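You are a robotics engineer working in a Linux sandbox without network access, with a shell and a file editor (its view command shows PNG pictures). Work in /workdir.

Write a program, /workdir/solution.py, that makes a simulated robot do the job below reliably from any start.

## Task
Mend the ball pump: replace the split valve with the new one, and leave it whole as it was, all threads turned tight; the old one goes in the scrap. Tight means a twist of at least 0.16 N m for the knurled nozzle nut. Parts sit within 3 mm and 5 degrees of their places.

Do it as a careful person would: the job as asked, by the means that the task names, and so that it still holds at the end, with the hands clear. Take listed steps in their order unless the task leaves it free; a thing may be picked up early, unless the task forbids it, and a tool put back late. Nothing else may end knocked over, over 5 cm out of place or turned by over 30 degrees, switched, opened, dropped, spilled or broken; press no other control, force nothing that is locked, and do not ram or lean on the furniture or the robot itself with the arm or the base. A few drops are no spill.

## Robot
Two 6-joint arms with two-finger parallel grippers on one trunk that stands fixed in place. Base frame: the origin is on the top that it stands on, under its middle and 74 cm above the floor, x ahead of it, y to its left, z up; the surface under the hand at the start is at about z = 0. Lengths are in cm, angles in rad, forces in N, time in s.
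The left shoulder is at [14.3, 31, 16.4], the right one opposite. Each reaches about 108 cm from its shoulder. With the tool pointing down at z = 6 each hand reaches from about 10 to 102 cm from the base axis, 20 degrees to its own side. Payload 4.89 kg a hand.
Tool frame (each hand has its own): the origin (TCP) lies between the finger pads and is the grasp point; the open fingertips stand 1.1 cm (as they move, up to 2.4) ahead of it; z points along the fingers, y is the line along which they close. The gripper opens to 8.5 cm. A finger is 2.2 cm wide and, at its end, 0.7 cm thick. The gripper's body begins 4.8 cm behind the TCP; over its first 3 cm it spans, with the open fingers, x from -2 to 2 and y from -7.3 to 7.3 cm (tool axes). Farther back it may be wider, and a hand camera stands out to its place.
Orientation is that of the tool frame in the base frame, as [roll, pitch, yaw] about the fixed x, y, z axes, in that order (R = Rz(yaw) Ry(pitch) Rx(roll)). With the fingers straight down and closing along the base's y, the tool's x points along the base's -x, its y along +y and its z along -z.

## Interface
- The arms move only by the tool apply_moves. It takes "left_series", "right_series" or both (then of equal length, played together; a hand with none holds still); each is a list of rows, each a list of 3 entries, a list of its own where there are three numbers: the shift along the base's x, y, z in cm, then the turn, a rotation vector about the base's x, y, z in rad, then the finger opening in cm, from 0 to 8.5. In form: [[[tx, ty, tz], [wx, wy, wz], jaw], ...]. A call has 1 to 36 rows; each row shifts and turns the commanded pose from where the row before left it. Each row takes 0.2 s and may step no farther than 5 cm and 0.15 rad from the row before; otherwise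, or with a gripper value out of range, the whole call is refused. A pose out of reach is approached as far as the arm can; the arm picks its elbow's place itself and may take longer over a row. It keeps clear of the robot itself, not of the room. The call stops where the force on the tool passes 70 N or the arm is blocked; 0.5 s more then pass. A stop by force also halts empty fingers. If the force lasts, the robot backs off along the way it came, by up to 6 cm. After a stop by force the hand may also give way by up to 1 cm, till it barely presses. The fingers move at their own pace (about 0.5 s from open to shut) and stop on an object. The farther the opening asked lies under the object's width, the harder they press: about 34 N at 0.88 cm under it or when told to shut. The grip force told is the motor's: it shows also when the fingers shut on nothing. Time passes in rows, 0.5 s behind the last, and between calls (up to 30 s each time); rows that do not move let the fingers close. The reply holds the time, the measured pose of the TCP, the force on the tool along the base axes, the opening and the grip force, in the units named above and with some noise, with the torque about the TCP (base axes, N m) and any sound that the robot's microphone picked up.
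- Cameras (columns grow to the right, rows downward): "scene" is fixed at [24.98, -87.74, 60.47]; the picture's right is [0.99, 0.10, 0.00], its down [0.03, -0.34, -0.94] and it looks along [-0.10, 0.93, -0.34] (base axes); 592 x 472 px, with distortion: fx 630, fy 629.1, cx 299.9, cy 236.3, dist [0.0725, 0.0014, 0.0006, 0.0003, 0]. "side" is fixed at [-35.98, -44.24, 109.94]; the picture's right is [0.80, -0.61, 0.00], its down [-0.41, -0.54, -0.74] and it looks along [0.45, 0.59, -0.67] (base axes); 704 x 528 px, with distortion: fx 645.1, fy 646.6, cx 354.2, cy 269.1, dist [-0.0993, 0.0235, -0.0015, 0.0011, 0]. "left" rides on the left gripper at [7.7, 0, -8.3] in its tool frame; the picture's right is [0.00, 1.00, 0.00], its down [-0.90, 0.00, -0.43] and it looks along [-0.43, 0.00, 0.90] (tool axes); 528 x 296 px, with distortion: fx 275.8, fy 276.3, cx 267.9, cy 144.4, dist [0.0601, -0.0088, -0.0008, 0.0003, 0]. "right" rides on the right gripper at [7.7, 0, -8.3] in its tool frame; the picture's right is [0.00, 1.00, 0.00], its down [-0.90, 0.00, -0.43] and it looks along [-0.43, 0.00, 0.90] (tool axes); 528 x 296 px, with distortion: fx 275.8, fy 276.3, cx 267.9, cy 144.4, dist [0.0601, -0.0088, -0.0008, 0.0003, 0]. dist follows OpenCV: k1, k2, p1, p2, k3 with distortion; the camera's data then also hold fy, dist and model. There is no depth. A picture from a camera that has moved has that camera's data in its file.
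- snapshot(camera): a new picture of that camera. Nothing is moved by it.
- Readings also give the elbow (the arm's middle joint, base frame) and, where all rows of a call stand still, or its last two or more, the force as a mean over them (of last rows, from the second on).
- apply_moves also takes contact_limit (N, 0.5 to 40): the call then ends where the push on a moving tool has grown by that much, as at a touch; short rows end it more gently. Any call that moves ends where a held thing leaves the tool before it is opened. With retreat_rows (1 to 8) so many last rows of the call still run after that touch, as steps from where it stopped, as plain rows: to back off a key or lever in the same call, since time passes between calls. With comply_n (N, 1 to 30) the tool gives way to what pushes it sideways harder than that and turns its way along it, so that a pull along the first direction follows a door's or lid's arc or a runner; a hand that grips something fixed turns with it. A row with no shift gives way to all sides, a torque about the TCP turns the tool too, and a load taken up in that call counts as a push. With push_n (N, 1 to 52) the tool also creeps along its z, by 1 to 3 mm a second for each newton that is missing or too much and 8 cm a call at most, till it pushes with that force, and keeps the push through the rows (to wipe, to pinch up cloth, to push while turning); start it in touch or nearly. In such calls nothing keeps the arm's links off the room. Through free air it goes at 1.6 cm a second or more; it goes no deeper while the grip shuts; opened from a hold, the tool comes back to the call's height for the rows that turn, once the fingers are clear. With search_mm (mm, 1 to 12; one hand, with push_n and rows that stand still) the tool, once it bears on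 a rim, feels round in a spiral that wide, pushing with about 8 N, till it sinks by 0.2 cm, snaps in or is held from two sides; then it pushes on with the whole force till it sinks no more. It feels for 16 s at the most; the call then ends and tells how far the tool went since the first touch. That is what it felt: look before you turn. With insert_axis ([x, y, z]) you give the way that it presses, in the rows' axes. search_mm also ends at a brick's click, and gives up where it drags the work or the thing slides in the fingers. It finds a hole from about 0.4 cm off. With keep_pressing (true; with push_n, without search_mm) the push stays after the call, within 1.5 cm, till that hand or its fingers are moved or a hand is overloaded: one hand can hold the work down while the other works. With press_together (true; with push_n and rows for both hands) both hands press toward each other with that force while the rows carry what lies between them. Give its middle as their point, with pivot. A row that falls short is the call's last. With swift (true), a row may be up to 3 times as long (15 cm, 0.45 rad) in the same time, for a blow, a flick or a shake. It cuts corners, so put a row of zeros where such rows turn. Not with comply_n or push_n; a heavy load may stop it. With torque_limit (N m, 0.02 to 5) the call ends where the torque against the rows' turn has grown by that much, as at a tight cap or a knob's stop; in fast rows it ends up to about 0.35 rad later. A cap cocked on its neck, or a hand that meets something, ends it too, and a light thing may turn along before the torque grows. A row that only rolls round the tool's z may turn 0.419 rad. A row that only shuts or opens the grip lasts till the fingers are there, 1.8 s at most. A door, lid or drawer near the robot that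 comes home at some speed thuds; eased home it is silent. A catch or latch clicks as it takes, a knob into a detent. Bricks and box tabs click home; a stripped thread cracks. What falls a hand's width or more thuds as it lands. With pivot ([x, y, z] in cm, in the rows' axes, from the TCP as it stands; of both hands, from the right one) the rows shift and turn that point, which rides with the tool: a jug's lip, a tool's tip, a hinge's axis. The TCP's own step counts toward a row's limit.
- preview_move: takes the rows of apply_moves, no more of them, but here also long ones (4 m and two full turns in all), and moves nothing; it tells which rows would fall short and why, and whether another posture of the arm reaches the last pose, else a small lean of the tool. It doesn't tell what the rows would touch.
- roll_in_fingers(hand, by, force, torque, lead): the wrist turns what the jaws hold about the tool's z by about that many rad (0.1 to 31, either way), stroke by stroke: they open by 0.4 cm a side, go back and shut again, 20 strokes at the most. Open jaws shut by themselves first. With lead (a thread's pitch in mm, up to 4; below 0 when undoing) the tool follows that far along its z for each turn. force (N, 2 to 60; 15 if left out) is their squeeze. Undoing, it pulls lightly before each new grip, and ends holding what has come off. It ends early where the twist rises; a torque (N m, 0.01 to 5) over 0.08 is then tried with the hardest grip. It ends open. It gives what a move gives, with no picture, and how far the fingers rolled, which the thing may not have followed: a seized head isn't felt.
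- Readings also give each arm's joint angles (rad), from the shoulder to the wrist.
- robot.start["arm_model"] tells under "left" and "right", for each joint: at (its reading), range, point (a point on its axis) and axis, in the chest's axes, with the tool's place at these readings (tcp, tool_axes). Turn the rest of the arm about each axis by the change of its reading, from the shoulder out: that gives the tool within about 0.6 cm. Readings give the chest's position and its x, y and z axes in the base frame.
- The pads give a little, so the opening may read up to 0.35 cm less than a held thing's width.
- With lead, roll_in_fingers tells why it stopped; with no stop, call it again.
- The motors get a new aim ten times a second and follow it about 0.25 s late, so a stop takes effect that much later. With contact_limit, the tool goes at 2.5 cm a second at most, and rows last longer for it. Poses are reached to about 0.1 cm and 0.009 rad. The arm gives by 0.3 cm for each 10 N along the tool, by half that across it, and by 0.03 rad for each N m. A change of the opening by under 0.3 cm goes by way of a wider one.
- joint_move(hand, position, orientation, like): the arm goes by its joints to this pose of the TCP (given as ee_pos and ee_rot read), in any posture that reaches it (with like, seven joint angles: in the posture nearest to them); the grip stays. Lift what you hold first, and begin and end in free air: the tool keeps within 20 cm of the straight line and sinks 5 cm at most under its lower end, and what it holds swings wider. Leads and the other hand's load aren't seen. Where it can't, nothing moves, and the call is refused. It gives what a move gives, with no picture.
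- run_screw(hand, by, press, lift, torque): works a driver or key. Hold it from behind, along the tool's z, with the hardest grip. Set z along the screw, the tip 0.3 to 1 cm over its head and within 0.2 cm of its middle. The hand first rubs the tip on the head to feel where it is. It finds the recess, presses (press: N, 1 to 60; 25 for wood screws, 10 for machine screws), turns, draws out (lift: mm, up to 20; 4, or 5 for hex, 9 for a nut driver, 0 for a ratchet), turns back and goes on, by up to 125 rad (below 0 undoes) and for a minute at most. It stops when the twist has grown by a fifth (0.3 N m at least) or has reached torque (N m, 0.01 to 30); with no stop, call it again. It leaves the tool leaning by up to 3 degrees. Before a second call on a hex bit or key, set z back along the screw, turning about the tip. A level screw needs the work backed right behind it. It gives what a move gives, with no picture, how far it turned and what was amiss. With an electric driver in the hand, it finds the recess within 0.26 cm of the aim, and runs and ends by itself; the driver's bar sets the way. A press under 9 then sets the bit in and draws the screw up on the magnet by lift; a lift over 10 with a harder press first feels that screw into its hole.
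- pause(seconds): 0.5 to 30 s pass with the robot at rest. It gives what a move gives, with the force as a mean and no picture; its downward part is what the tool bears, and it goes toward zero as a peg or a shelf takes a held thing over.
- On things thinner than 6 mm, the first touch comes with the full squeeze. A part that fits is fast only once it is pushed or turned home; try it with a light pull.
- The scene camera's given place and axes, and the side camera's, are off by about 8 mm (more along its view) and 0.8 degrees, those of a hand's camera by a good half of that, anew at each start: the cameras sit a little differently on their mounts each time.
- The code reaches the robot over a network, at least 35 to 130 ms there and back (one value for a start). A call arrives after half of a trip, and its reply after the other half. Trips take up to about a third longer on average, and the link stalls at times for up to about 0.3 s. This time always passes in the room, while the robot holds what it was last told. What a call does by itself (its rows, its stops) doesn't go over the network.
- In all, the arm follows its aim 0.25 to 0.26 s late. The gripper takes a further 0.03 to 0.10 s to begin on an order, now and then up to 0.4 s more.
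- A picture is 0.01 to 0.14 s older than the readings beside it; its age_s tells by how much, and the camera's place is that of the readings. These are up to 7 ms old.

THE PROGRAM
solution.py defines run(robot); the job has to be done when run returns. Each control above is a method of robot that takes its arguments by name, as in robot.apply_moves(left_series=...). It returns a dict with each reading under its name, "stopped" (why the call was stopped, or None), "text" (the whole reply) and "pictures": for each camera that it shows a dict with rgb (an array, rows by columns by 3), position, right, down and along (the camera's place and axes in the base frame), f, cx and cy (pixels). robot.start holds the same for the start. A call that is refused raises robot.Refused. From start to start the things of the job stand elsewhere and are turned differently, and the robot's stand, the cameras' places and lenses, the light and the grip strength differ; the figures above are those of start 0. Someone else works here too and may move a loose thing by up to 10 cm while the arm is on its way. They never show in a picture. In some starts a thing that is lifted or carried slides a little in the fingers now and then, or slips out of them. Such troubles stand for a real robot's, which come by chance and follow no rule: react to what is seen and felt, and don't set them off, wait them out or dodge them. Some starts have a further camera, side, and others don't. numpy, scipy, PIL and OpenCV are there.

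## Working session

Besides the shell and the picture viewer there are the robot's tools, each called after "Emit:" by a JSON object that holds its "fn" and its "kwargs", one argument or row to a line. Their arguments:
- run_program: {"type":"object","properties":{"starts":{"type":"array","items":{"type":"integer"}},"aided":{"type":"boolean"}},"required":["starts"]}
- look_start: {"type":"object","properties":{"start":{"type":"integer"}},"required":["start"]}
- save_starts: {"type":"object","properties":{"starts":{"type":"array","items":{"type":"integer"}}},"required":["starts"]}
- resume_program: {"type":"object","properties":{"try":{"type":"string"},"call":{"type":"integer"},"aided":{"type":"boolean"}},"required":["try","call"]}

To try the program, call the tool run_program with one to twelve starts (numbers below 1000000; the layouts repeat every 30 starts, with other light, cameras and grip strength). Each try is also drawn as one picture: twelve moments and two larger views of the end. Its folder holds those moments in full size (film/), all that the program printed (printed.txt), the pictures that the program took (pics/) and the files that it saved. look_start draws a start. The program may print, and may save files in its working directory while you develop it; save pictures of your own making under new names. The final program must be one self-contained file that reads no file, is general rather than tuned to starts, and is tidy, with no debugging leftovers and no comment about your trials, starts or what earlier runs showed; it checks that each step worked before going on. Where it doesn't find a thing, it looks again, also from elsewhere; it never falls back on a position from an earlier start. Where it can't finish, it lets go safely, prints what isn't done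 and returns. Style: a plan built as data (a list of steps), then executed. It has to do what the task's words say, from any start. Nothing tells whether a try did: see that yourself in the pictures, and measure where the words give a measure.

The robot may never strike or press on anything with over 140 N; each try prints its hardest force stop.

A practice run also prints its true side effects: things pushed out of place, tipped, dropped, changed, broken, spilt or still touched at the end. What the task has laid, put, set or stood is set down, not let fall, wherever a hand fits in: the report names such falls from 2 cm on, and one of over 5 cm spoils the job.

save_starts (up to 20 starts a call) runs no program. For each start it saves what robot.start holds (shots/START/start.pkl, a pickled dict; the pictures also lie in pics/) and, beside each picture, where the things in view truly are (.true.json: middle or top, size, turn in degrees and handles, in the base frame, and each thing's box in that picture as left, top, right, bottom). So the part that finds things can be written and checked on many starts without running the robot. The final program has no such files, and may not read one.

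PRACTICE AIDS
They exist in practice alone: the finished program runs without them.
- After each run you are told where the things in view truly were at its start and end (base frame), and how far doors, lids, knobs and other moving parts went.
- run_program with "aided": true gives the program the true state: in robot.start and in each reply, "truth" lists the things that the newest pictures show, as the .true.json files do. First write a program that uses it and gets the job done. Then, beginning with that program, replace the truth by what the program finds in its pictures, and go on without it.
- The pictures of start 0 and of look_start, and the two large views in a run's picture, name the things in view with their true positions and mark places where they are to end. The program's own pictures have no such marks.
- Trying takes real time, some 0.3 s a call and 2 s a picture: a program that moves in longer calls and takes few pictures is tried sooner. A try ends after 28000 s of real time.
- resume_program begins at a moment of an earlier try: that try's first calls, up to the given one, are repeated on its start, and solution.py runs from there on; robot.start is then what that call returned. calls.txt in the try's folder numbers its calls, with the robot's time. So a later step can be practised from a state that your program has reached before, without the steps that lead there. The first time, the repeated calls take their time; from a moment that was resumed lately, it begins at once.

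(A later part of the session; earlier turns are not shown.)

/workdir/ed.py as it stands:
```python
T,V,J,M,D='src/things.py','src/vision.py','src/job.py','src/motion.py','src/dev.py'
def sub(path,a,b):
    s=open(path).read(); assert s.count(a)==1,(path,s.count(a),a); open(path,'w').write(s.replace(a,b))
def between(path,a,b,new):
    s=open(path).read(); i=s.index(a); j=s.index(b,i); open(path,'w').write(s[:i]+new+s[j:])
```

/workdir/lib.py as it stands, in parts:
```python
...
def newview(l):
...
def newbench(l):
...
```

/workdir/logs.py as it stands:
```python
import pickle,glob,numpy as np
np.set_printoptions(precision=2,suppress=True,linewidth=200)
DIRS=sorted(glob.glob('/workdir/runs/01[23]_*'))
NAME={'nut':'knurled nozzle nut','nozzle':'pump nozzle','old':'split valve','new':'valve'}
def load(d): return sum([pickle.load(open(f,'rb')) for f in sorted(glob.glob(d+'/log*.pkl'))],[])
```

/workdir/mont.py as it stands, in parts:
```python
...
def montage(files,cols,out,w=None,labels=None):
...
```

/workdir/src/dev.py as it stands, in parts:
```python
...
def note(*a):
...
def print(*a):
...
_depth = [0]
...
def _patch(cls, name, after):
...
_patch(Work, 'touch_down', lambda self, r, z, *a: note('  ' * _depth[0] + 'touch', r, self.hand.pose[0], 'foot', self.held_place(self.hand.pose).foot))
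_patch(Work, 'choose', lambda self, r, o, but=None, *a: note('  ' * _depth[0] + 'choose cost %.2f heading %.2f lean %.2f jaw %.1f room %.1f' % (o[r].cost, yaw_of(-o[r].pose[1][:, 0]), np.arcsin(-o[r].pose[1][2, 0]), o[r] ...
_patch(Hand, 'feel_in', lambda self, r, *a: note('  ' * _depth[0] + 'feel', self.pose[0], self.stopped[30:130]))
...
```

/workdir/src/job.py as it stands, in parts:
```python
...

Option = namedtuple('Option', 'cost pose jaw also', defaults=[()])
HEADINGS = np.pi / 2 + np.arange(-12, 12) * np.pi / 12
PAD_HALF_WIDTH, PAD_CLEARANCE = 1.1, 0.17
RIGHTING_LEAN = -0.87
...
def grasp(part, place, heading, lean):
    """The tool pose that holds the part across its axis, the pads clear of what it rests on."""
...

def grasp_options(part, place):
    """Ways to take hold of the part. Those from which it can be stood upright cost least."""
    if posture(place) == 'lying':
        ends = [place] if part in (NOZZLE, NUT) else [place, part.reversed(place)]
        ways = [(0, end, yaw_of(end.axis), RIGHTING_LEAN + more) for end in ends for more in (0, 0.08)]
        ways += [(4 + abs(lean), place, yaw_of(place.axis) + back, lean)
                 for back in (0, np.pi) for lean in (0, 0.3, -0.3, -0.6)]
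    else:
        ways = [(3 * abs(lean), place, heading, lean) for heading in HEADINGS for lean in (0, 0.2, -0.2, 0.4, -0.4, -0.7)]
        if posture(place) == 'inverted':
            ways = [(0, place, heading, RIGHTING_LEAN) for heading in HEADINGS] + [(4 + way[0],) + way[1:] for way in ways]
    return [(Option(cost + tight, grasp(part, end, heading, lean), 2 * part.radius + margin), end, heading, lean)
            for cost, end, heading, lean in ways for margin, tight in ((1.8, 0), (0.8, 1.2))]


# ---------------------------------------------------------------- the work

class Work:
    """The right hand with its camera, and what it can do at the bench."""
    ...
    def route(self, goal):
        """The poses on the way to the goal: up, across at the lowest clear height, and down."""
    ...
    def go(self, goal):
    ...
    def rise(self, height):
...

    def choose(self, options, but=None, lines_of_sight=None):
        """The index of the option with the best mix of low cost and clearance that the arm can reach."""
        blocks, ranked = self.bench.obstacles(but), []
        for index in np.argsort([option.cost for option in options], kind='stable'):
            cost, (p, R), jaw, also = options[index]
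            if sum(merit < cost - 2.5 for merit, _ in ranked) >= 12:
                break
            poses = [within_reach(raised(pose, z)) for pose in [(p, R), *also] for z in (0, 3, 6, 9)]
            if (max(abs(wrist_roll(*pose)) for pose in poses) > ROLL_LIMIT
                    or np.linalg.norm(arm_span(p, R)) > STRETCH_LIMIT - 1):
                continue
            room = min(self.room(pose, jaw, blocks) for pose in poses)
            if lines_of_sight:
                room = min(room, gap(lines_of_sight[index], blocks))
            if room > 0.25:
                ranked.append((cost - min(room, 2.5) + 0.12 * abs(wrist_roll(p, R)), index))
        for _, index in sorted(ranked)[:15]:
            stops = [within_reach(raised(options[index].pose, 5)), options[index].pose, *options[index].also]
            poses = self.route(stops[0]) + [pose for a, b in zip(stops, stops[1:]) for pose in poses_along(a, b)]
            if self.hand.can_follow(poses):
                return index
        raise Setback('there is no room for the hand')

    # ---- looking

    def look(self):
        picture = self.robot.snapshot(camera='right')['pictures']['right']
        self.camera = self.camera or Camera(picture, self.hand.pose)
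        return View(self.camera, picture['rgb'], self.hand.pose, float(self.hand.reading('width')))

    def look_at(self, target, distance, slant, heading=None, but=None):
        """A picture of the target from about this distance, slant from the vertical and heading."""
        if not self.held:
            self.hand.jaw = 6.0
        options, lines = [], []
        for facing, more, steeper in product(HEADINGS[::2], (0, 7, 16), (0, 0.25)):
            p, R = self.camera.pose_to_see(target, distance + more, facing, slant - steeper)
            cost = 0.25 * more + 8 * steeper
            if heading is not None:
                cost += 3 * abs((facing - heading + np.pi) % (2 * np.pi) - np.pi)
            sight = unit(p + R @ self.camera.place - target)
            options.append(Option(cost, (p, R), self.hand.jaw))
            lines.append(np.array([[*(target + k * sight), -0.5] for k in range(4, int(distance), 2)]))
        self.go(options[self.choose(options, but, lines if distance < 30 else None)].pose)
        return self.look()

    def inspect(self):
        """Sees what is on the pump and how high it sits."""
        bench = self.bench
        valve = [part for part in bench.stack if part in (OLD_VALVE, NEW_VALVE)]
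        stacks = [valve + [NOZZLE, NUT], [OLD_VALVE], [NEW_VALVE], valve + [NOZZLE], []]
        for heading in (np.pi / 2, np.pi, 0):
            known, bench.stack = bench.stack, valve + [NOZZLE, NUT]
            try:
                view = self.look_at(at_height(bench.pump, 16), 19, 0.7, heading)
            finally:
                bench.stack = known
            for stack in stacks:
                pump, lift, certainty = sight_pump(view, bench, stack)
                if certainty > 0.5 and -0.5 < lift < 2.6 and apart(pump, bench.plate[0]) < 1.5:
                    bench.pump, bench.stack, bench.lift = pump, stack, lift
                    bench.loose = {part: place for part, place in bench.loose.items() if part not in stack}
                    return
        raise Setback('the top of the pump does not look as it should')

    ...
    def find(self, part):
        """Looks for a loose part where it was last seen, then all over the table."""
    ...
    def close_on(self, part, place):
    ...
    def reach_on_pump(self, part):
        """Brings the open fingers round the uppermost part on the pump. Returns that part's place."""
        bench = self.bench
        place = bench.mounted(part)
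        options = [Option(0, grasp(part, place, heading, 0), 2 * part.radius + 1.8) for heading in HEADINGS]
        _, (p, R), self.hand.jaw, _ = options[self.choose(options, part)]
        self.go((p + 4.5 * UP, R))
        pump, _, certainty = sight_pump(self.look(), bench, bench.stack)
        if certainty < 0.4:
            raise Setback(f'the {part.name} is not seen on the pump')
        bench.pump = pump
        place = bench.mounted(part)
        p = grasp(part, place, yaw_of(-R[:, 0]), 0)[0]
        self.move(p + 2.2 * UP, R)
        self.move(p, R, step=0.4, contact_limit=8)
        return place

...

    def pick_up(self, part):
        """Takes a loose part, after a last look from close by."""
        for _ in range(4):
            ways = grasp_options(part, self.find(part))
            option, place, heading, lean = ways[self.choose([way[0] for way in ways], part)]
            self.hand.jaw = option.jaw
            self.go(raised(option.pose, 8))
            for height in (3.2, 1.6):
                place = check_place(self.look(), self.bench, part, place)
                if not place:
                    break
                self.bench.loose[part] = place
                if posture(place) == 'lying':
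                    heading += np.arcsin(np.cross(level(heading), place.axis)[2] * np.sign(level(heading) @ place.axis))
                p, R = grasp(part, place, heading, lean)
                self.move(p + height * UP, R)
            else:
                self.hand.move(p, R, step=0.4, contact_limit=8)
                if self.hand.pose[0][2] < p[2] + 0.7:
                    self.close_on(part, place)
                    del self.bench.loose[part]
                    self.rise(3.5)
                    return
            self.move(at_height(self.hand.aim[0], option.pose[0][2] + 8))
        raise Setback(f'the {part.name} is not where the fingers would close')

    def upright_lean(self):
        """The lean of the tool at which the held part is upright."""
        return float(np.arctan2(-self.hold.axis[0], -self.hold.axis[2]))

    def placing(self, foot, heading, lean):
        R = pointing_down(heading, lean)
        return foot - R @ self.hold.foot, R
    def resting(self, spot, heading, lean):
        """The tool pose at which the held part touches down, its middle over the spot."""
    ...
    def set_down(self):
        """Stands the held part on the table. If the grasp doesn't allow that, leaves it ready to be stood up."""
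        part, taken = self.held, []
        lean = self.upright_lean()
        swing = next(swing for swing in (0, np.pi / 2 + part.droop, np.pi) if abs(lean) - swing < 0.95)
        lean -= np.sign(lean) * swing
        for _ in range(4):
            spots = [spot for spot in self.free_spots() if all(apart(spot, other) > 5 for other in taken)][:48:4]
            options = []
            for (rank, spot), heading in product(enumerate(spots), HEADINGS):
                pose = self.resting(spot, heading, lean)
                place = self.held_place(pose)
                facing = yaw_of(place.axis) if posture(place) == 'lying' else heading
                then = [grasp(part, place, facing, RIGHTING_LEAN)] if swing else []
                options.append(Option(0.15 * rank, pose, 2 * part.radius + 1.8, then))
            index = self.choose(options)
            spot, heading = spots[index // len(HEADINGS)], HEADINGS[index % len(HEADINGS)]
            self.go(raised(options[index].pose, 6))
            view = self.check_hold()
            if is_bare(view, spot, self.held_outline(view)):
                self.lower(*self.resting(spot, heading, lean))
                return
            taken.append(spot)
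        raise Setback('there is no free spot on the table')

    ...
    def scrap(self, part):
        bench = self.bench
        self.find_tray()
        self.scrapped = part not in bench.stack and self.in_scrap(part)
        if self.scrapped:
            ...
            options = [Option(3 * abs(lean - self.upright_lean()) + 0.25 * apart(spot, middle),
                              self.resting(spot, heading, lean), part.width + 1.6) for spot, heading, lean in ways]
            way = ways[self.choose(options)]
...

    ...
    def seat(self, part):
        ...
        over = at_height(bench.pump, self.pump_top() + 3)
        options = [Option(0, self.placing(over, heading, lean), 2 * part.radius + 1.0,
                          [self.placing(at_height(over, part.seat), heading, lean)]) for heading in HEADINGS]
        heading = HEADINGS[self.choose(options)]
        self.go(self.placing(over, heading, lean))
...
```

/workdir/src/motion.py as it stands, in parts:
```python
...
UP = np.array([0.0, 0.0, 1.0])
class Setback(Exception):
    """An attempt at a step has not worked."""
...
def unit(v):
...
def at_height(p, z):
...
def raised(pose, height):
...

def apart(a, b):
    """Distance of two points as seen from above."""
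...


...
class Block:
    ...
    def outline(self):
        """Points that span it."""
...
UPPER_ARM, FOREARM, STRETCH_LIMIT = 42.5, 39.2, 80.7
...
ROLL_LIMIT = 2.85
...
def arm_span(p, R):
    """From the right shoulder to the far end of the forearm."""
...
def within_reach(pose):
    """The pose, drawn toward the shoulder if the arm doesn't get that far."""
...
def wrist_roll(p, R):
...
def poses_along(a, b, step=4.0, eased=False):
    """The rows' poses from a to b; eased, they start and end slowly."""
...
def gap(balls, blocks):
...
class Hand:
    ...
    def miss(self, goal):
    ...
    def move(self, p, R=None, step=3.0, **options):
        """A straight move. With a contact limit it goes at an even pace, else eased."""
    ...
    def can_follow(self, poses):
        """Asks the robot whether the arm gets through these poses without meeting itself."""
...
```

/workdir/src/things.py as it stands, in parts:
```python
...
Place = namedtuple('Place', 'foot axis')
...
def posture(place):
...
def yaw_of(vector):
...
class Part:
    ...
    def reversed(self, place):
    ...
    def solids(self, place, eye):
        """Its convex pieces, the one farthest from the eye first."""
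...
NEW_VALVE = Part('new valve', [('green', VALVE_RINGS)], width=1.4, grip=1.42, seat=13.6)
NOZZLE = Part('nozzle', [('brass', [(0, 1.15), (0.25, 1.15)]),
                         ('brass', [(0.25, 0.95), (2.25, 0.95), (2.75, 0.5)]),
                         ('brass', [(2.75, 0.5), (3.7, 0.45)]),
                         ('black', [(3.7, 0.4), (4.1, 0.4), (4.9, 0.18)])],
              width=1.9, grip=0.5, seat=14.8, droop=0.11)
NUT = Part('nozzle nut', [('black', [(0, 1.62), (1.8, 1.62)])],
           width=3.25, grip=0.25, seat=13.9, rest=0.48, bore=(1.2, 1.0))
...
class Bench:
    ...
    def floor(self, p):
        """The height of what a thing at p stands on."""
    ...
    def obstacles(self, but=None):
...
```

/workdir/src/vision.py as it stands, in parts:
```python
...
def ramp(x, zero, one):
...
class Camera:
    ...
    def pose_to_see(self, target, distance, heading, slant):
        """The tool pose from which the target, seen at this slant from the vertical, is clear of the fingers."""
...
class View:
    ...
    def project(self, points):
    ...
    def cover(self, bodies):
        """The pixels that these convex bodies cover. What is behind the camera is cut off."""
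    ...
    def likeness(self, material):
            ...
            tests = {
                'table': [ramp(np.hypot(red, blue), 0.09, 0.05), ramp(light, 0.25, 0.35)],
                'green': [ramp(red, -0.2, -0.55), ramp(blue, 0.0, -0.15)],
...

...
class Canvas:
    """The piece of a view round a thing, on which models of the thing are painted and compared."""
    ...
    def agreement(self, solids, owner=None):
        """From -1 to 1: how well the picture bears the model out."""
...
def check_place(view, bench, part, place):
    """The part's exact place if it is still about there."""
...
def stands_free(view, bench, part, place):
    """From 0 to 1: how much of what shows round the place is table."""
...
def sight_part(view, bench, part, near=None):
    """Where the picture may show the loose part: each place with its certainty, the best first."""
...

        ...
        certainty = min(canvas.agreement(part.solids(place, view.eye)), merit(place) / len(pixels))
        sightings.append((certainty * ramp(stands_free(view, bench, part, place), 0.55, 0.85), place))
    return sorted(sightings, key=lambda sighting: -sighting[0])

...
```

View /workdir/v/a.png

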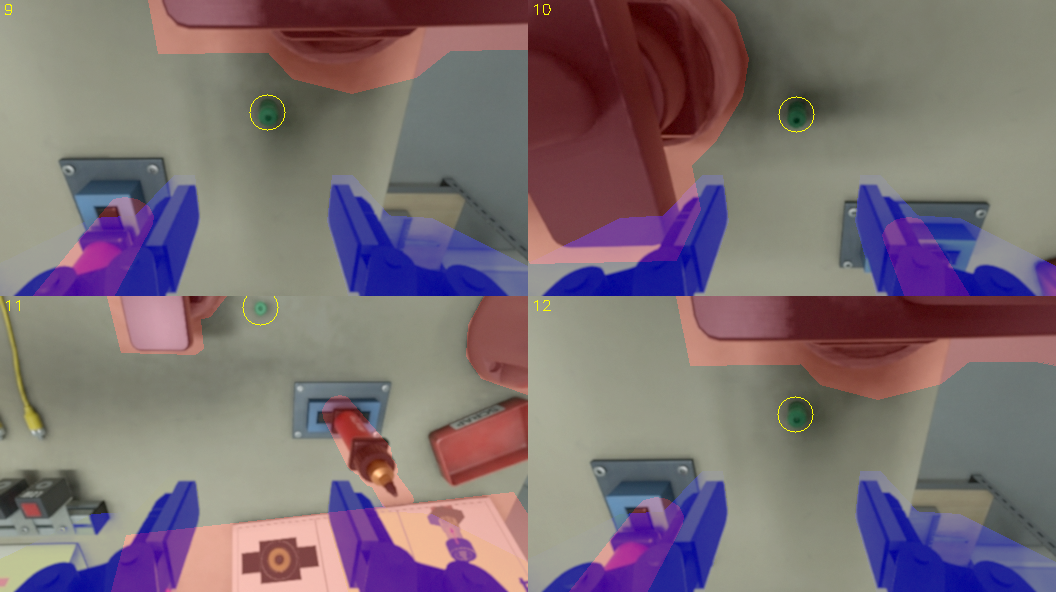

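```bash
cd /workdir && python3 - <<'EOF'
exec(open('lib.py').read())
L=load('runs/017_start8'); ims=[]
for i in (9,10,12):
    l=L[i]; v=newview(l); b=newbench(l); c,pl=sight_part(v,b,NEW_VALVE,[3.9,9.1,0])[0]; s=NEW_VALVE.solids(pl,v.eye)
    m=cv2.erode(v.cover([s[0].points]).astype(np.uint8),np.ones((3,3)))>0
    col=cv2.GaussianBlur((v.rgb/v.camera.table).astype(np.float32),(0,0),0.7)+0.02; light=col.max(2)
    red,blue=np.log(col[...,0]/col[...,1]),np.log(col[...,2]/col[...,1]); ring=(cv2.dilate(m.astype(np.uint8),np.ones((45,45)))>0)&~(cv2.dilate(m.astype(np.uint8),np.ones((11,11)))>0)
    P=lambda a:np.percentile(a,[5,50,95])
    print('cert %.2f agree %.2f free %.2f'%(c,Canvas(v,s,2).agreement(s),stands_free(v,b,NEW_VALVE,pl)),'valve red',P(red[m]),'blue',P(blue[m]),'light',P(light[m]),'| ring',P(red[ring]),P(blue[ring]),P(light[ring]),v.camera.table)
EOF
f(){ sed -E 's/\| (nozzle nut|split valve) \[[^]]*\] t0 ?//g' | cut -c1-210; }; grep -A32 "DROP new" runs/017_start0/out.txt | f | tail -20;  grep -A36 "DROP nozzle \[" runs/017_start3/out.txt | f | grep -v sight_pump | head -22; grep -A14 "STEP put the nozzle" runs/017_start3/out.txt | f | head -14; grep DROP runs/017*/out.txt
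```

```text
cert 0.08 agree 0.78 free 0.58 valve red [-1.28 -0.89 -0.48] blue [-0.42 -0.34 -0.27] light [0.31 0.43 0.56] | ring [-0.04 -0.01  0.01] [-0.14 -0.06 -0.03] [0.36 0.51 0.72] [125.8  128.   110.19]
cert 0.30 agree 0.81 free 0.66 valve red [-1.37 -0.96 -0.52] blue [-0.48 -0.38 -0.29] light [0.21 0.33 0.43] | ring [-0.03 -0.    0.01] [-0.12 -0.06 -0.02] [0.3  0.45 0.76] [125.8  128.   110.19]
cert 0.18 agree 0.78 free 0.62 valve red [-1.21 -0.86 -0.46] blue [-0.43 -0.36 -0.27] light [0.3  0.43 0.55] | ring [-0.03 -0.01  0.01] [-0.14 -0.06 -0.03] [0.37 0.56 0.76] [125.8  128.   110.19]
 338.1   pick_up new valve
 338.1     find new valve
 338.1       choose cost 0.00 heading -0.00 lean -0.00 jaw 6.0 room 9.4
 344.2       PIC 35 look_at<sweep [10.99 10.18 28.86] | new valve [9.4, 33.8, 1.2] t0 | nozzle [17.9, 9.2, 2.5] t0 
 344.2       sight_part  new valve -> [[0.83, Place([ 9.41 33.94  0.  ] [0. 0. 1.])]] (0.2s)
 344.2       choose cost 1.75 heading 2.09 lean 0.02 jaw 6.0 room 1.5
 351.2       PIC 36 look_at<look_closely [10.28 31.89 18.72] | new valve [9.4, 33.8, 1.2] t0 | nozzle [17.9, 9.2, 2.5] t0 
 351.2       sight_part  new valve [ 9.41 33.94  1.2 ] -> [[0.89, Place([ 9.36 33.95  0.  ] [0. 0. 1.])]] (0.2s)
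 351.2       choose cost 4.78 heading 1.05 lean 0.02 jaw 6.0 room 5.0
 355.9       PIC 37 look_at<look_closely [ 6.46 29.39 27.12] | new valve [9.4, 33.8, 1.2] t0 | nozzle [17.9, 9.2, 2.5] t0 
 355.9       sight_part  new valve [ 9.36 33.95  1.2 ] -> [[0.79, Place([ 9.47 33.95  0.  ] [0. 0. 1.])]] (0.2s)
 355.9 >>> Setback: there is no room for the hand.
 355.9 recover
 355.9   let_go
 360.0   inspect
 360.0     choose cost 0.00 heading 1.57 lean 0.35 jaw 6.0 room 6.9
 363.7     PIC 38 look_at<inspect [16.7  17.89 24.94] | new valve [9.4, 33.8, 1.2] t0 | nozzle [17.9, 9.2, 2.5] t0 
 363.7     sight_pump  [nozzle, nozzle nut] -> [[17.01 19.82  0.  ], -2.20, 0.41083074] (0.6s)
 363.7     sight_pump  [split valve] -> [[17.01 19.98  0.  ], -1.12, -0.6953706] (0.2s)
 363.7     sight_pump  [new valve] -> [[17.01 19.98  0.  ], -1.12, -1.0] (0.2s)
 239.9 DROP nozzle [17.19 21.73 25.  ]
 243.9 >>> Setback: the nozzle has slipped out of the fingers.
 243.9 recover
 243.9   let_go
 247.3   inspect
 247.3     choose cost 0.00 heading 1.57 lean 0.35 jaw 6.0 room 7.1
 249.9     PIC 18 look_at<inspect [17.23 23.22 25.28] | new valve [9.6, 16.0, 1.2] t0 | nozzle [8.3, 1.1, 0.9] t96 
 249.9 STEP lift the nozzle off and set it aside
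 249.9   find nozzle
 249.9     choose cost 0.00 heading -0.00 lean 0.00 jaw 6.0 room 10.6
 255.8     PIC 19 look_at<sweep [11.31 14.47 29.04] | new valve [9.6, 16.0, 1.2] t0 | nozzle [8.3, 1.1, 0.9] t96 
 255.8     sight_part  nozzle -> [[0.75, Place([10.31 -0.54  1.15] [-0.76  0.64 -0.11])]] (1.1s)
 255.8     choose cost 1.75 heading 2.09 lean 0.02 jaw 6.0 room 4.9
 264.0     PIC 20 look_at<look_closely [ 9.69 -0.38 18.93] | new valve [9.6, 16.0, 1.2] t0 | nozzle [8.3, 1.1, 0.9] t96 
 264.0     sight_part  nozzle [8.44 1.02 0.88] -> [[0.84, Place([10.14 -0.49  1.15] [-0.75  0.65 -0.11])]] (1.1s)
 264.0     choose cost 2.77 heading 1.05 lean -0.23 jaw 6.0 room 2.8
 269.3     PIC 21 look_at<look_closely [10.29  3.8  11.89] | new valve [9.6, 16.0, 1.2] t0 | nozzle [8.3, 1.1, 0.9] t96 
 269.3     sight_part  nozzle [8.29 1.09 0.88] -> [[0.87, Place([10.17 -0.45  1.15] [-0.77  0.63 -0.11])]] (0.9s)
 269.3 STEP put the split valve in the scrap
 269.3   choose cost 0.00 heading -0.00 lean -0.15 jaw 6.0 room 4.0
 276.2   PIC 22 look_at<views [18.84 39.38 22.73] | new valve [9.6, 16.0, 1.2] t0 | nozzle [8.3, 1.1, 0.9] t96 
 276.2   find_tray  [] -> [[18.86 39.63  0.  ], 1.65] (0.0s)
 342.6 STEP put the nozzle back
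 342.6   pick_up nozzle
 342.6     find nozzle
 342.6       choose cost 1.75 heading 2.09 lean 0.02 jaw 6.0 room 4.7
 347.9       PIC 34 look_at<look_closely [ 9.54 -0.36 18.95] | nozzle [8.3, 1.1, 0.9] t96 
 347.9       sight_part  nozzle [8.29 1.1  0.88] -> [[0.84, Place([10.11 -0.54  1.15] [-0.75  0.66 -0.11])]] (1.0s)
 347.9       choose cost 2.76 heading 1.05 lean -0.23 jaw 6.0 room 2.7
 353.0       PIC 35 look_at<look_closely [10.27  3.75 11.86] | nozzle [8.3, 1.1, 0.9] t96 
 353.0       sight_part  nozzle [8.29 1.06 0.88] -> [[0.88, Place([10.16 -0.44  1.15] [-0.76  0.64 -0.11])]] (0.8s)
 353.0 >>> Setback: there is no room for the hand.
 353.0 recover
 353.0   let_go
 357.4   inspect
 357.4     choose cost 0.00 heading 1.57 lean 0.35 jaw 6.0 room 7.1
runs/017_start0/out.txt: 229.4 DROP nozzle [17.65 12.07 25.  ]
runs/017_start0/out.txt: 325.8 DROP new valve [ 1.54 11.1  20.  ]
runs/017_start18/out.txt: 237.4 DROP nozzle [18.69 -0.3  25.  ]
runs/017_start18/out.txt: 283.4 DROP split valve [17.04 20.22 20.14]
runs/017_start20/out.txt: 224.1 DROP nozzle [19.   -4.03 20.81]
runs/017_start20/out.txt: 463.5 DROP nozzle nut [18.74  8.22 25.24]
runs/017_start21/out.txt: 290.8 DROP new valve [13.54 13.04 21.58]
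runs/017_start21/out.txt: 452.0 DROP nozzle nut [19.03  5.92 21.21]
runs/017_start22/out.txt: 377.9 DROP nozzle [19.   -4.02 19.46]
runs/017_start25/out.txt: 444.1 DROP nozzle nut [18.96  5.9  10.24]
runs/017_start3/out.txt: 201.1 DROP nozzle nut [16.98 10.95 18.16]
runs/017_start3/out.txt: 239.9 DROP nozzle [17.19 21.73 25.  ]
```

```bash
cd /workdir && python3 - <<'EOF'
from ed import *
sub(V,"'table': [ramp(np.hypot(red, blue), 0.09, 0.05), ramp(light, 0.25, 0.35)],","'table': [ramp(abs(red), 0.09, 0.05), ramp(abs(blue + 0.04), 0.13, 0.09), ramp(light, 0.25, 0.35)],")
sub(V,"""        sightings.append((certainty * ramp(stands_free(view, bench, part, place), 0.55, 0.85), place))
""","""        if near is None:
            certainty *= ramp(stands_free(view, bench, part, place), 0.55, 0.85)
        sightings.append((certainty, place))
""")
sub(M,"def apart(a, b):","""def backed(pose, distance):
    return pose[0] - distance * pose[1][:, 2], pose[1]


def apart(a, b):""")
sub(J,"Option = namedtuple('Option', 'cost pose jaw also', defaults=[()])\n","""Option = namedtuple('Option', 'cost stops jaw')  # the hand comes down onto the first stop, then goes on
""")
sub(J,"PAD_HALF_WIDTH,","LEANS = 0, 0.2, -0.2, 0.4, -0.4, 0.6, -0.6, 0.8, -0.8, -1.0\nPAD_HALF_WIDTH,")
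between(J,"def grasp_options(","# ---------------------------------------------------------------- the work",'''def ways_to_grasp(part, place):
    """Cost, place, heading and lean of the grasps. Those from which the part can be stood upright cost least."""
    if posture(place) == 'lying':
        ends = [place] if part in (NOZZLE, NUT) else [place, part.reversed(place)]
        righting = [(end, yaw_of(end.axis)) for end in ends]
        headings = yaw_of(place.axis) + np.array([0, np.pi])
    else:
        righting = [(place, heading) for heading in HEADINGS if posture(place) == 'inverted']
        headings = HEADINGS
    return ([(0, end, heading, RIGHTING_LEAN + more) for end, heading in righting for more in (0, 0.08)]
            + [(4 * bool(righting) + 3 * abs(lean), place, heading, lean) for heading in headings for lean in LEANS])


''')
between(J,"    def choose(","    # ---- looking",'''    def room_for(self, option, blocks):
        """The least clearance on the option's way; the count ends as soon as there is none."""
        stops, least = option.stops, np.inf
        poses = [within_reach(raised(stops[0], z)) for z in (9, 6, 3)] + [stops[0]]
        poses += [pose for a, b in zip(stops, stops[1:]) for pose in poses_along(a, b, 2.7)]
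        for pose in reversed(poses):
            if abs(wrist_roll(*pose)) > ROLL_LIMIT or np.linalg.norm(arm_span(*pose)) > STRETCH_LIMIT + 0.1:
                return 0
            least = min(least, self.room(pose, option.jaw, blocks))
            if least < 0:
                break
        return least

    def choose(self, options, but=None):
        """The index of the option with the best mix of low cost and clearance that the arm can reach."""
        blocks, ranked = self.bench.obstacles(but), []
        for index in np.argsort([option.cost for option in options], kind='stable'):
            option = options[index]
            if sum(merit < option.cost - 2.5 for merit, _ in ranked) >= 12:
                break
            room = self.room_for(option, blocks)
            if room > 0.25:
                ranked.append((option.cost - min(room, 2.5) + 0.12 * abs(wrist_roll(*option.stops[0])), index))
        for _, index in sorted(ranked)[:15]:
            stops = options[index].stops
            poses = self.route(stops[0]) + [pose for a, b in zip(stops, stops[1:]) for pose in poses_along(a, b)]
            if self.hand.can_follow(poses):
                return index
        raise Setback('there is no room for the hand')

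''')
between(J,"        options, lines = [], []","    def inspect",'''        options, blocks = [], self.bench.obstacles(but)
        for facing, more, steeper in product(HEADINGS[::2], (0, 7, 16), (0, 0.25, -0.3)):
            p, R = self.camera.pose_to_see(target, distance + more, facing, slant - steeper)
            cost = 0.25 * more + 8 * abs(steeper)
            if heading is not None:
                cost += 3 * abs((facing - heading + np.pi) % (2 * np.pi) - np.pi)
            sight = unit(p + R @ self.camera.place - target)
            if distance > 25 or gap(np.array([[*(target + k * sight), 0] for k in range(4, distance)]), blocks) > 0:
                options.append(Option(cost, [(p, R)], self.hand.jaw))
        self.go(options[self.choose(options, but)].stops[0])
        return self.look()

''')
sub(J,"""        options = [Option(0, grasp(part, place, heading, 0), 2 * part.radius + 1.8) for heading in HEADINGS]
        _, (p, R), self.hand.jaw, _ = options[self.choose(options, part)]
        self.go((p + 4.5 * UP, R))
""","""        self.hand.jaw = 2 * part.radius + 1.8
        poses = [grasp(part, place, heading, 0) for heading in HEADINGS]
        index = self.choose([Option(0, [pose], self.hand.jaw) for pose in poses], part)
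        self.go(raised(poses[index], 4.5))
""")
sub(J,"""        p = grasp(part, place, yaw_of(-R[:, 0]), 0)[0]
        self.move(p + 2.2 * UP, R)
        self.move(p, R, step=0.4, contact_limit=8)
""","""        pose = grasp(part, place, HEADINGS[index], 0)
        self.move(*raised(pose, 2.2))
        self.move(*pose, step=0.4, contact_limit=8)
""")
between(J,"    def pick_up(","    def upright_lean",'''    def pick_up(self, part):
        """Takes a loose part, after a last look from close by."""
        for _ in range(4):
            ways, options = [], []
            for (cost, *way), margin in product(ways_to_grasp(part, self.find(part)), (1.8, 0.8)):
                pose = grasp(part, *way)
                ways.append(way)
                options.append(Option(cost + 1.8 - margin, [backed(pose, 8), pose], 2 * part.radius + margin))
            index = self.choose(options, part)
            (place, heading, lean), self.hand.jaw = ways[index], options[index].jaw
            self.go(options[index].stops[0])
            for distance in (3.2, 1.6):
                place = check_place(self.look(), self.bench, part, place)
                if not place:
                    break
                self.bench.loose[part] = place
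                if posture(place) == 'lying':
                    heading += (yaw_of(place.axis) - heading + np.pi / 2) % np.pi - np.pi / 2
                pose = grasp(part, place, heading, lean)
                self.move(*backed(pose, distance))
            else:
                self.hand.move(*pose, step=0.4, contact_limit=8)
                if self.hand.miss(pose) < 0.7:
                    self.close_on(part, place)
                    del self.bench.loose[part]
                    self.rise(0.5)
                    self.move(*backed(self.hand.aim, 7.5))
                    return
            self.move(*options[index].stops[0])
        raise Setback(f'the {part.name} is not where the fingers would close')

''')
sub(J,"options.append(Option(0.15 * rank, pose, 2 * part.radius + 1.8, then))","options.append(Option(0.15 * rank, [pose] + then, 2 * part.radius + 1.8))")
sub(J,"self.go(raised(options[index].pose, 6))","self.go(raised(options[index].stops[0], 6))")
sub(J,"self.resting(spot, heading, lean), part.width + 1.6) for","[self.resting(spot, heading, lean)], part.width + 1.6) for")
sub(J,"""        options = [Option(0, self.placing(over, heading, lean), 2 * part.radius + 1.0,
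                          [self.placing(at_height(over, part.seat), heading, lean)]) for heading in HEADINGS]
""","""        options = [Option(0, [self.placing(foot, heading, lean) for foot in (over, at_height(over, part.seat))],
                          2 * part.radius + 1.0) for heading in HEADINGS]
""")
s=open(D).read(); i=s.index("_patch(Work, 'choose'"); j=s.index("\n",i)
s=s[:i]+"""_patch(Work, 'choose', lambda self, r, o, but=None, *a: note('  ' * _depth[0] + 'choose cost %.2f heading %.2f lean %.2f jaw %.1f room %.1f' % (o[r].cost, yaw_of(o[r].stops[0][1][:, 1]) - np.pi / 2, np.arcsin(-o[r].stops[0][1][2, 0]), o[r].jaw, self.room_for(o[r], self.bench.obstacles(but)))))"""+s[j:]
open(D,'w').write(s)
EOF
cat > t9.py <<'EOF'
import sys
from lib import *
L=load(sys.argv[1]); w=Work.__new__(Work); w.bench=b=newbench(L[12]); b.stack=[]; w.held=None; rng=np.random.default_rng(0)
blocks=b.obstacles(); print(b.tray,b.leaflet)
for y in range(48,-14,-3):
    row=''
    for x in range(-4,40,3):
        cell=''
        for part,lying in ((NEW_VALVE,0),(NEW_VALVE,1),(NOZZLE,1)):
            p=np.array([x,y,0.]); fl=b.floor(p)
            place=part.lying(p,rng.uniform(0,6.28),fl) if lying else Place(at_height(p,fl),UP)
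            pts=part.outline(place); pts=pts[pts[:,2]>fl+0.3]
            if gap(np.column_stack([pts,0*pts[:,0]]),blocks)<0: cell+=' '; continue
            best='#'
            for cost,*way in sorted(ways_to_grasp(part,place),key=lambda q:q[0]):
                pose=grasp(part,*way)
                if w.room(pose,2*part.radius+0.8,blocks)>0.25 and w.room_for(Option(cost,[backed(pose,8),pose],2*part.radius+0.8),blocks)>0.25: best='.' if cost<0.7 else 'o'; break
            cell+=best
        row+=cell+' '
    print('%3d'%y,row)
EOF
time python3 t9.py runs/017_start0
```

```text
(array([24.28, 37.52,  0.  ]), np.float64(1.8288025908982029)) (array([35.12, 18.88,  0.  ]), np.float64(0.03), np.float64(55.07864619901018))
 48 #o# ##                  o#  .## .o# .oo .oo .oo .o# ### ##  
 45 ###                     # # .oo .oo .#  # # .#  .#o         
 42 o#o                         o#      o   ### # # .oo         
 39 o##                     o   .#      .oo .o    # .oo #       
 36 .## o#                  o#o .o#     .oo .oo     .o# #       
 33 .oo .oo oo  o#  o## ooo .o. .oo #   ##  #    #  .o# #       
 30 .oo .oo .oo .oo .o. .oo ..o .o. .o# #   .o  .oo .oo o       
 27 .oo .oo .oo .oo .oo .oo .   .   .   .oo .oo .oo .oo o       
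 24 .o. .oo .oo .oo .oo .#  .   .## .   .## ..o ..o .oo o       
 21 .oo .oo .oo .o. .oo ..# o       o   .o  .oo .oo .oo o       
 18 ..o .oo .oo .oo .o. .#  ##      o   ..  .oo .oo .o. .       
 15 ..o .oo .oo .oo .oo .o# .   #   .o# ..  .oo .oo .o. .       
 12 o.o o.o .oo .oo ..o ..o .o  .#  .#  .oo .o. .oo .oo .       
  9 o.o oo# ... .oo ... .o. .o. ... ... ..o .o. .oo ..o .       
  6 o#      o   .oo .oo ..o .oo ..o .oo ... ... .oo .oo .       
  3                 ooo ... .oo ..o ... .o. ..o ... ..o .       
  0                 o.o ..o ..o ..o ... ... ... ... ... .       
 -3                 o.# ..o ... ... ... ..o .o. ... ..o .       
 -6 o#o     o   ..  ... ..o ... ... ... ... ... ... .oo .       
 -9 ..# .oo .oo ..o ... ..o ... ... ... ... ... ... ... ..o     
-12 ..o ... .o. ..o ..o ..o ..o ..o ... ... ... .o. ..o ... ... 
real	0m10.521s
user	0m10.631s
sys	0m0.044s
```

```bash
cd /workdir && for s in 20 21 22 25; do echo "== $s"; grep -E "DROP|hold|touch|feel|check_place.*None|pick_up [a-z]|set_down|choose.*lean (-0\.[3-9]|0\.[4-9])" runs/017_start$s/out.txt | sed -n '/DROP/,$p' | sed -E 's/ +/ /g' | cut -c1-120 | grep -B1 -A7 -E "lean (-0\.[4-9]|0\.[4-9]|-?[1-3]\.)" | head -24; done; grep -h -o -E "new valve \[[^]]*\] t[0-9]+" runs/017_start2[01]/out.txt | uniq
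```

```text
== 20
 331.0 pick_up nozzle
 350.9 hold nozzle [-1.62 -0. 1.27] lean -1.68 w 1.92 err [-0. 0.08 0.02]
 353.5 set_down
 358.3 PIC 36 check_hold<g [18.53 -3.42 8.48] | nozzle [18.9, -4.1, 7.0] t96 | nozzle nut [19.0, 6.1, 0.9] t0
 358.3 hold nozzle [-1.62 -0. 1.22] lean -1.68 w 1.92 err [ 0.03 -0.01 0.01]
 363.9 touch True [18.56 -3.3 2.44] foot [17.75 -1.89 1.22]
 367.2 pick_up nozzle
 375.2 choose cost 0.00 heading -1.02 lean -0.87 jaw 4.1 room 3.5
 386.7 hold nozzle [ 0.72 -0. 2.99] lean 0.81 w 1.92 err [ 0.02 -0.01 0.05]
 388.3 set_down
 388.3 choose cost 0.00 heading 2.09 lean 0.81 jaw 4.1 room 2.3
 398.1 PIC 41 check_hold<g [19.91 -5.47 8.67] | split valve [27.1, 35.3, 1.6] t0 | nozzle [19.1, -4.1, 8.6] t1 | nozzle 
 398.1 hold nozzle [0.72 0. 3.04] lean 0.81 w 1.92 err [-0.01 -0.02 0.15]
 403.0 touch True [19.92 -5.38 2.59] foot [19.07 -3.89 -0.02]
 406.4 pick_up nozzle
 425.6 hold nozzle [-0.12 0. 2.91] lean 0.00 w 1.92 err [-0.02 -0.02 0.05]
 432.3 PIC 46 check_hold<g [17.15 19.9 21.93] | nozzle nut [19.0, 6.1, 0.9] t0
 432.3 hold nozzle [-0.12 0. 2.94] lean 0.00 w 1.92 err [-0.01 0.02 0.06]
 437.8 touch True [17. 19.77 17.68] foot [17.03 19.88 14.74]
 443.3 pick_up nozzle nut
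== 21
 301.4 pick_up new valve
 315.8 choose cost 0.00 heading 2.28 lean -0.87 jaw 3.2 room 0.7
 327.3 hold new valve [ 0.44 -0. 3.36] lean 0.70 w 1.4 err [ 0.06 -0.06 0.07]
 328.8 set_down
 328.8 choose cost 0.00 heading 1.57 lean 0.70 jaw 3.2 room 2.8
 337.1 PIC 34 check_hold<g [27. 8.24 8.81] | new valve [27.0, 10.1, 7.2] t180 | nozzle [19.1, -4.0, 2.5] t0 | nozzle nut
 337.1 hold new valve [0.44 0. 3.36] lean 0.70 w 1.4 err [ 0.06 -0. 0.01]
 341.7 touch True [27.01 8.09 2.79] foot [26.99 9.92 -0.06]
 345.0 pick_up new valve
 361.4 hold new valve [ 0. -0. 3.85] lean -0.00 w 1.4 err [ 0.1 0.01 -0. ]
 367.1 PIC 39 check_hold<g [17. 19.89 21.58] | nozzle [19.1, -4.0, 2.5] t0 | nozzle nut [19.0, 6.1, 0.9] t0
 367.1 hold new valve [0. 0. 3.87] lean -0.00 w 1.4 err [ 0.1 -0.02 0.09]
 372.2 touch True [16.97 19.84 17.44] foot [16.98 19.83 13.57]
 377.7 pick_up nozzle
== 22
 390.1 pick_up nozzle
 419.9 hold nozzle [ 1.52 -0. 1.37] lean 1.68 w 1.91 err [ 0.04 -0.01 0.02]
 421.5 set_down
 425.9 PIC 40 check_hold<g [18.65 -4.9 8.46] | nozzle [19.3, -4.3, 6.9] t96 | nozzle nut [19.1, 6.1, 0.9] t0
 425.9 hold nozzle [1.52 0. 1.42] lean 1.68 w 1.91 err [-0.03 0.03 0.13]
 430.7 touch True [18.4 -4.62 2.53] foot [17.33 -5.69 1.1 ]
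 434.1 pick_up nozzle
 440.7 choose cost 0.00 heading 0.84 lean -0.87 jaw 4.1 room 2.9
 452.2 hold nozzle [ 0.77 -0. 3.12] lean 0.80 w 1.88 err [0. 0.15 0.04]
 453.8 set_down
 453.8 choose cost 0.15 heading 0.52 lean 0.80 jaw 4.1 room 2.5
 461.6 PIC 45 check_hold<g [19.56 -4.99 8.73] | nozzle [21.1, -4.1, 8.3] t4 | nozzle nut [19.1, 6.1, 0.9] t0
 461.6 hold nozzle [0.77 0. 3.37] lean 0.80 w 1.88 err [-0.07 0.01 0.1 ]
 466.3 touch True [19.38 -4.93 2.88] foot [21.03 -3.97 -0.01]
 469.8 pick_up nozzle
 488.0 hold nozzle [-0. -0. 2.91] lean -0.00 w 1.91 err [0.01 0.13 0.05]
 495.9 PIC 50 check_hold<g [16.87 19.92 21.86] | nozzle nut [19.1, 6.1, 0.9] t0
 495.9 hold nozzle [-0. 0. 2.94] lean -0.00 w 1.91 err [-0.01 0.03 0.03]
 501.4 touch True [17.13 20.01 17.7 ] foot [17.13 20.01 14.76]
 508.1 pick_up nozzle nut
== 25
new valve [3.5, 24.7, 1.2] t0
new valve [11.2, 8.8, 1.2] t0
new valve [10.1, 18.4, 0.7] t90
new valve [27.0, 10.1, 7.2] t180
new valve [27.0, 9.9, 1.2] t180
```

```bash
cd /workdir && python3 - <<'EOF'
exec(open('lib.py').read())
L=load('runs/017_start21'); ims=[]; lab=[]
for i in (9,24,25,26,30,31,32,33,34,37,38,39):
    l=L[i]; t=[t for t in l['truth'] if t['name']=='valve']
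    if not t: continue
    v=newview(l); c=np.array(t[0]['centre']); x,y=v.project(c).astype(int); r=int(1.9*276/np.linalg.norm(c-v.eye)); im=v.rgb[max(0,y-r):y+r,max(0,x-r):x+r,::-1]
    ims.append(cv2.resize((255*(im/255.)**0.7).astype(np.uint8),(280,280),interpolation=cv2.INTER_CUBIC)); lab.append('%d t%d'%(i,t[0]['tilt']))
montage(ims,4,'v/a.png',0,lab); print(t)
EOF
```

```text
[{'name': 'valve', 'centre': [17.0, 20.0, 19.0], 'size': [1.4, 1.4, 2.4], 'yaw': -150.0, 'tilt': 180, 'foot_top_z': [17.8, 20.2]}]
```

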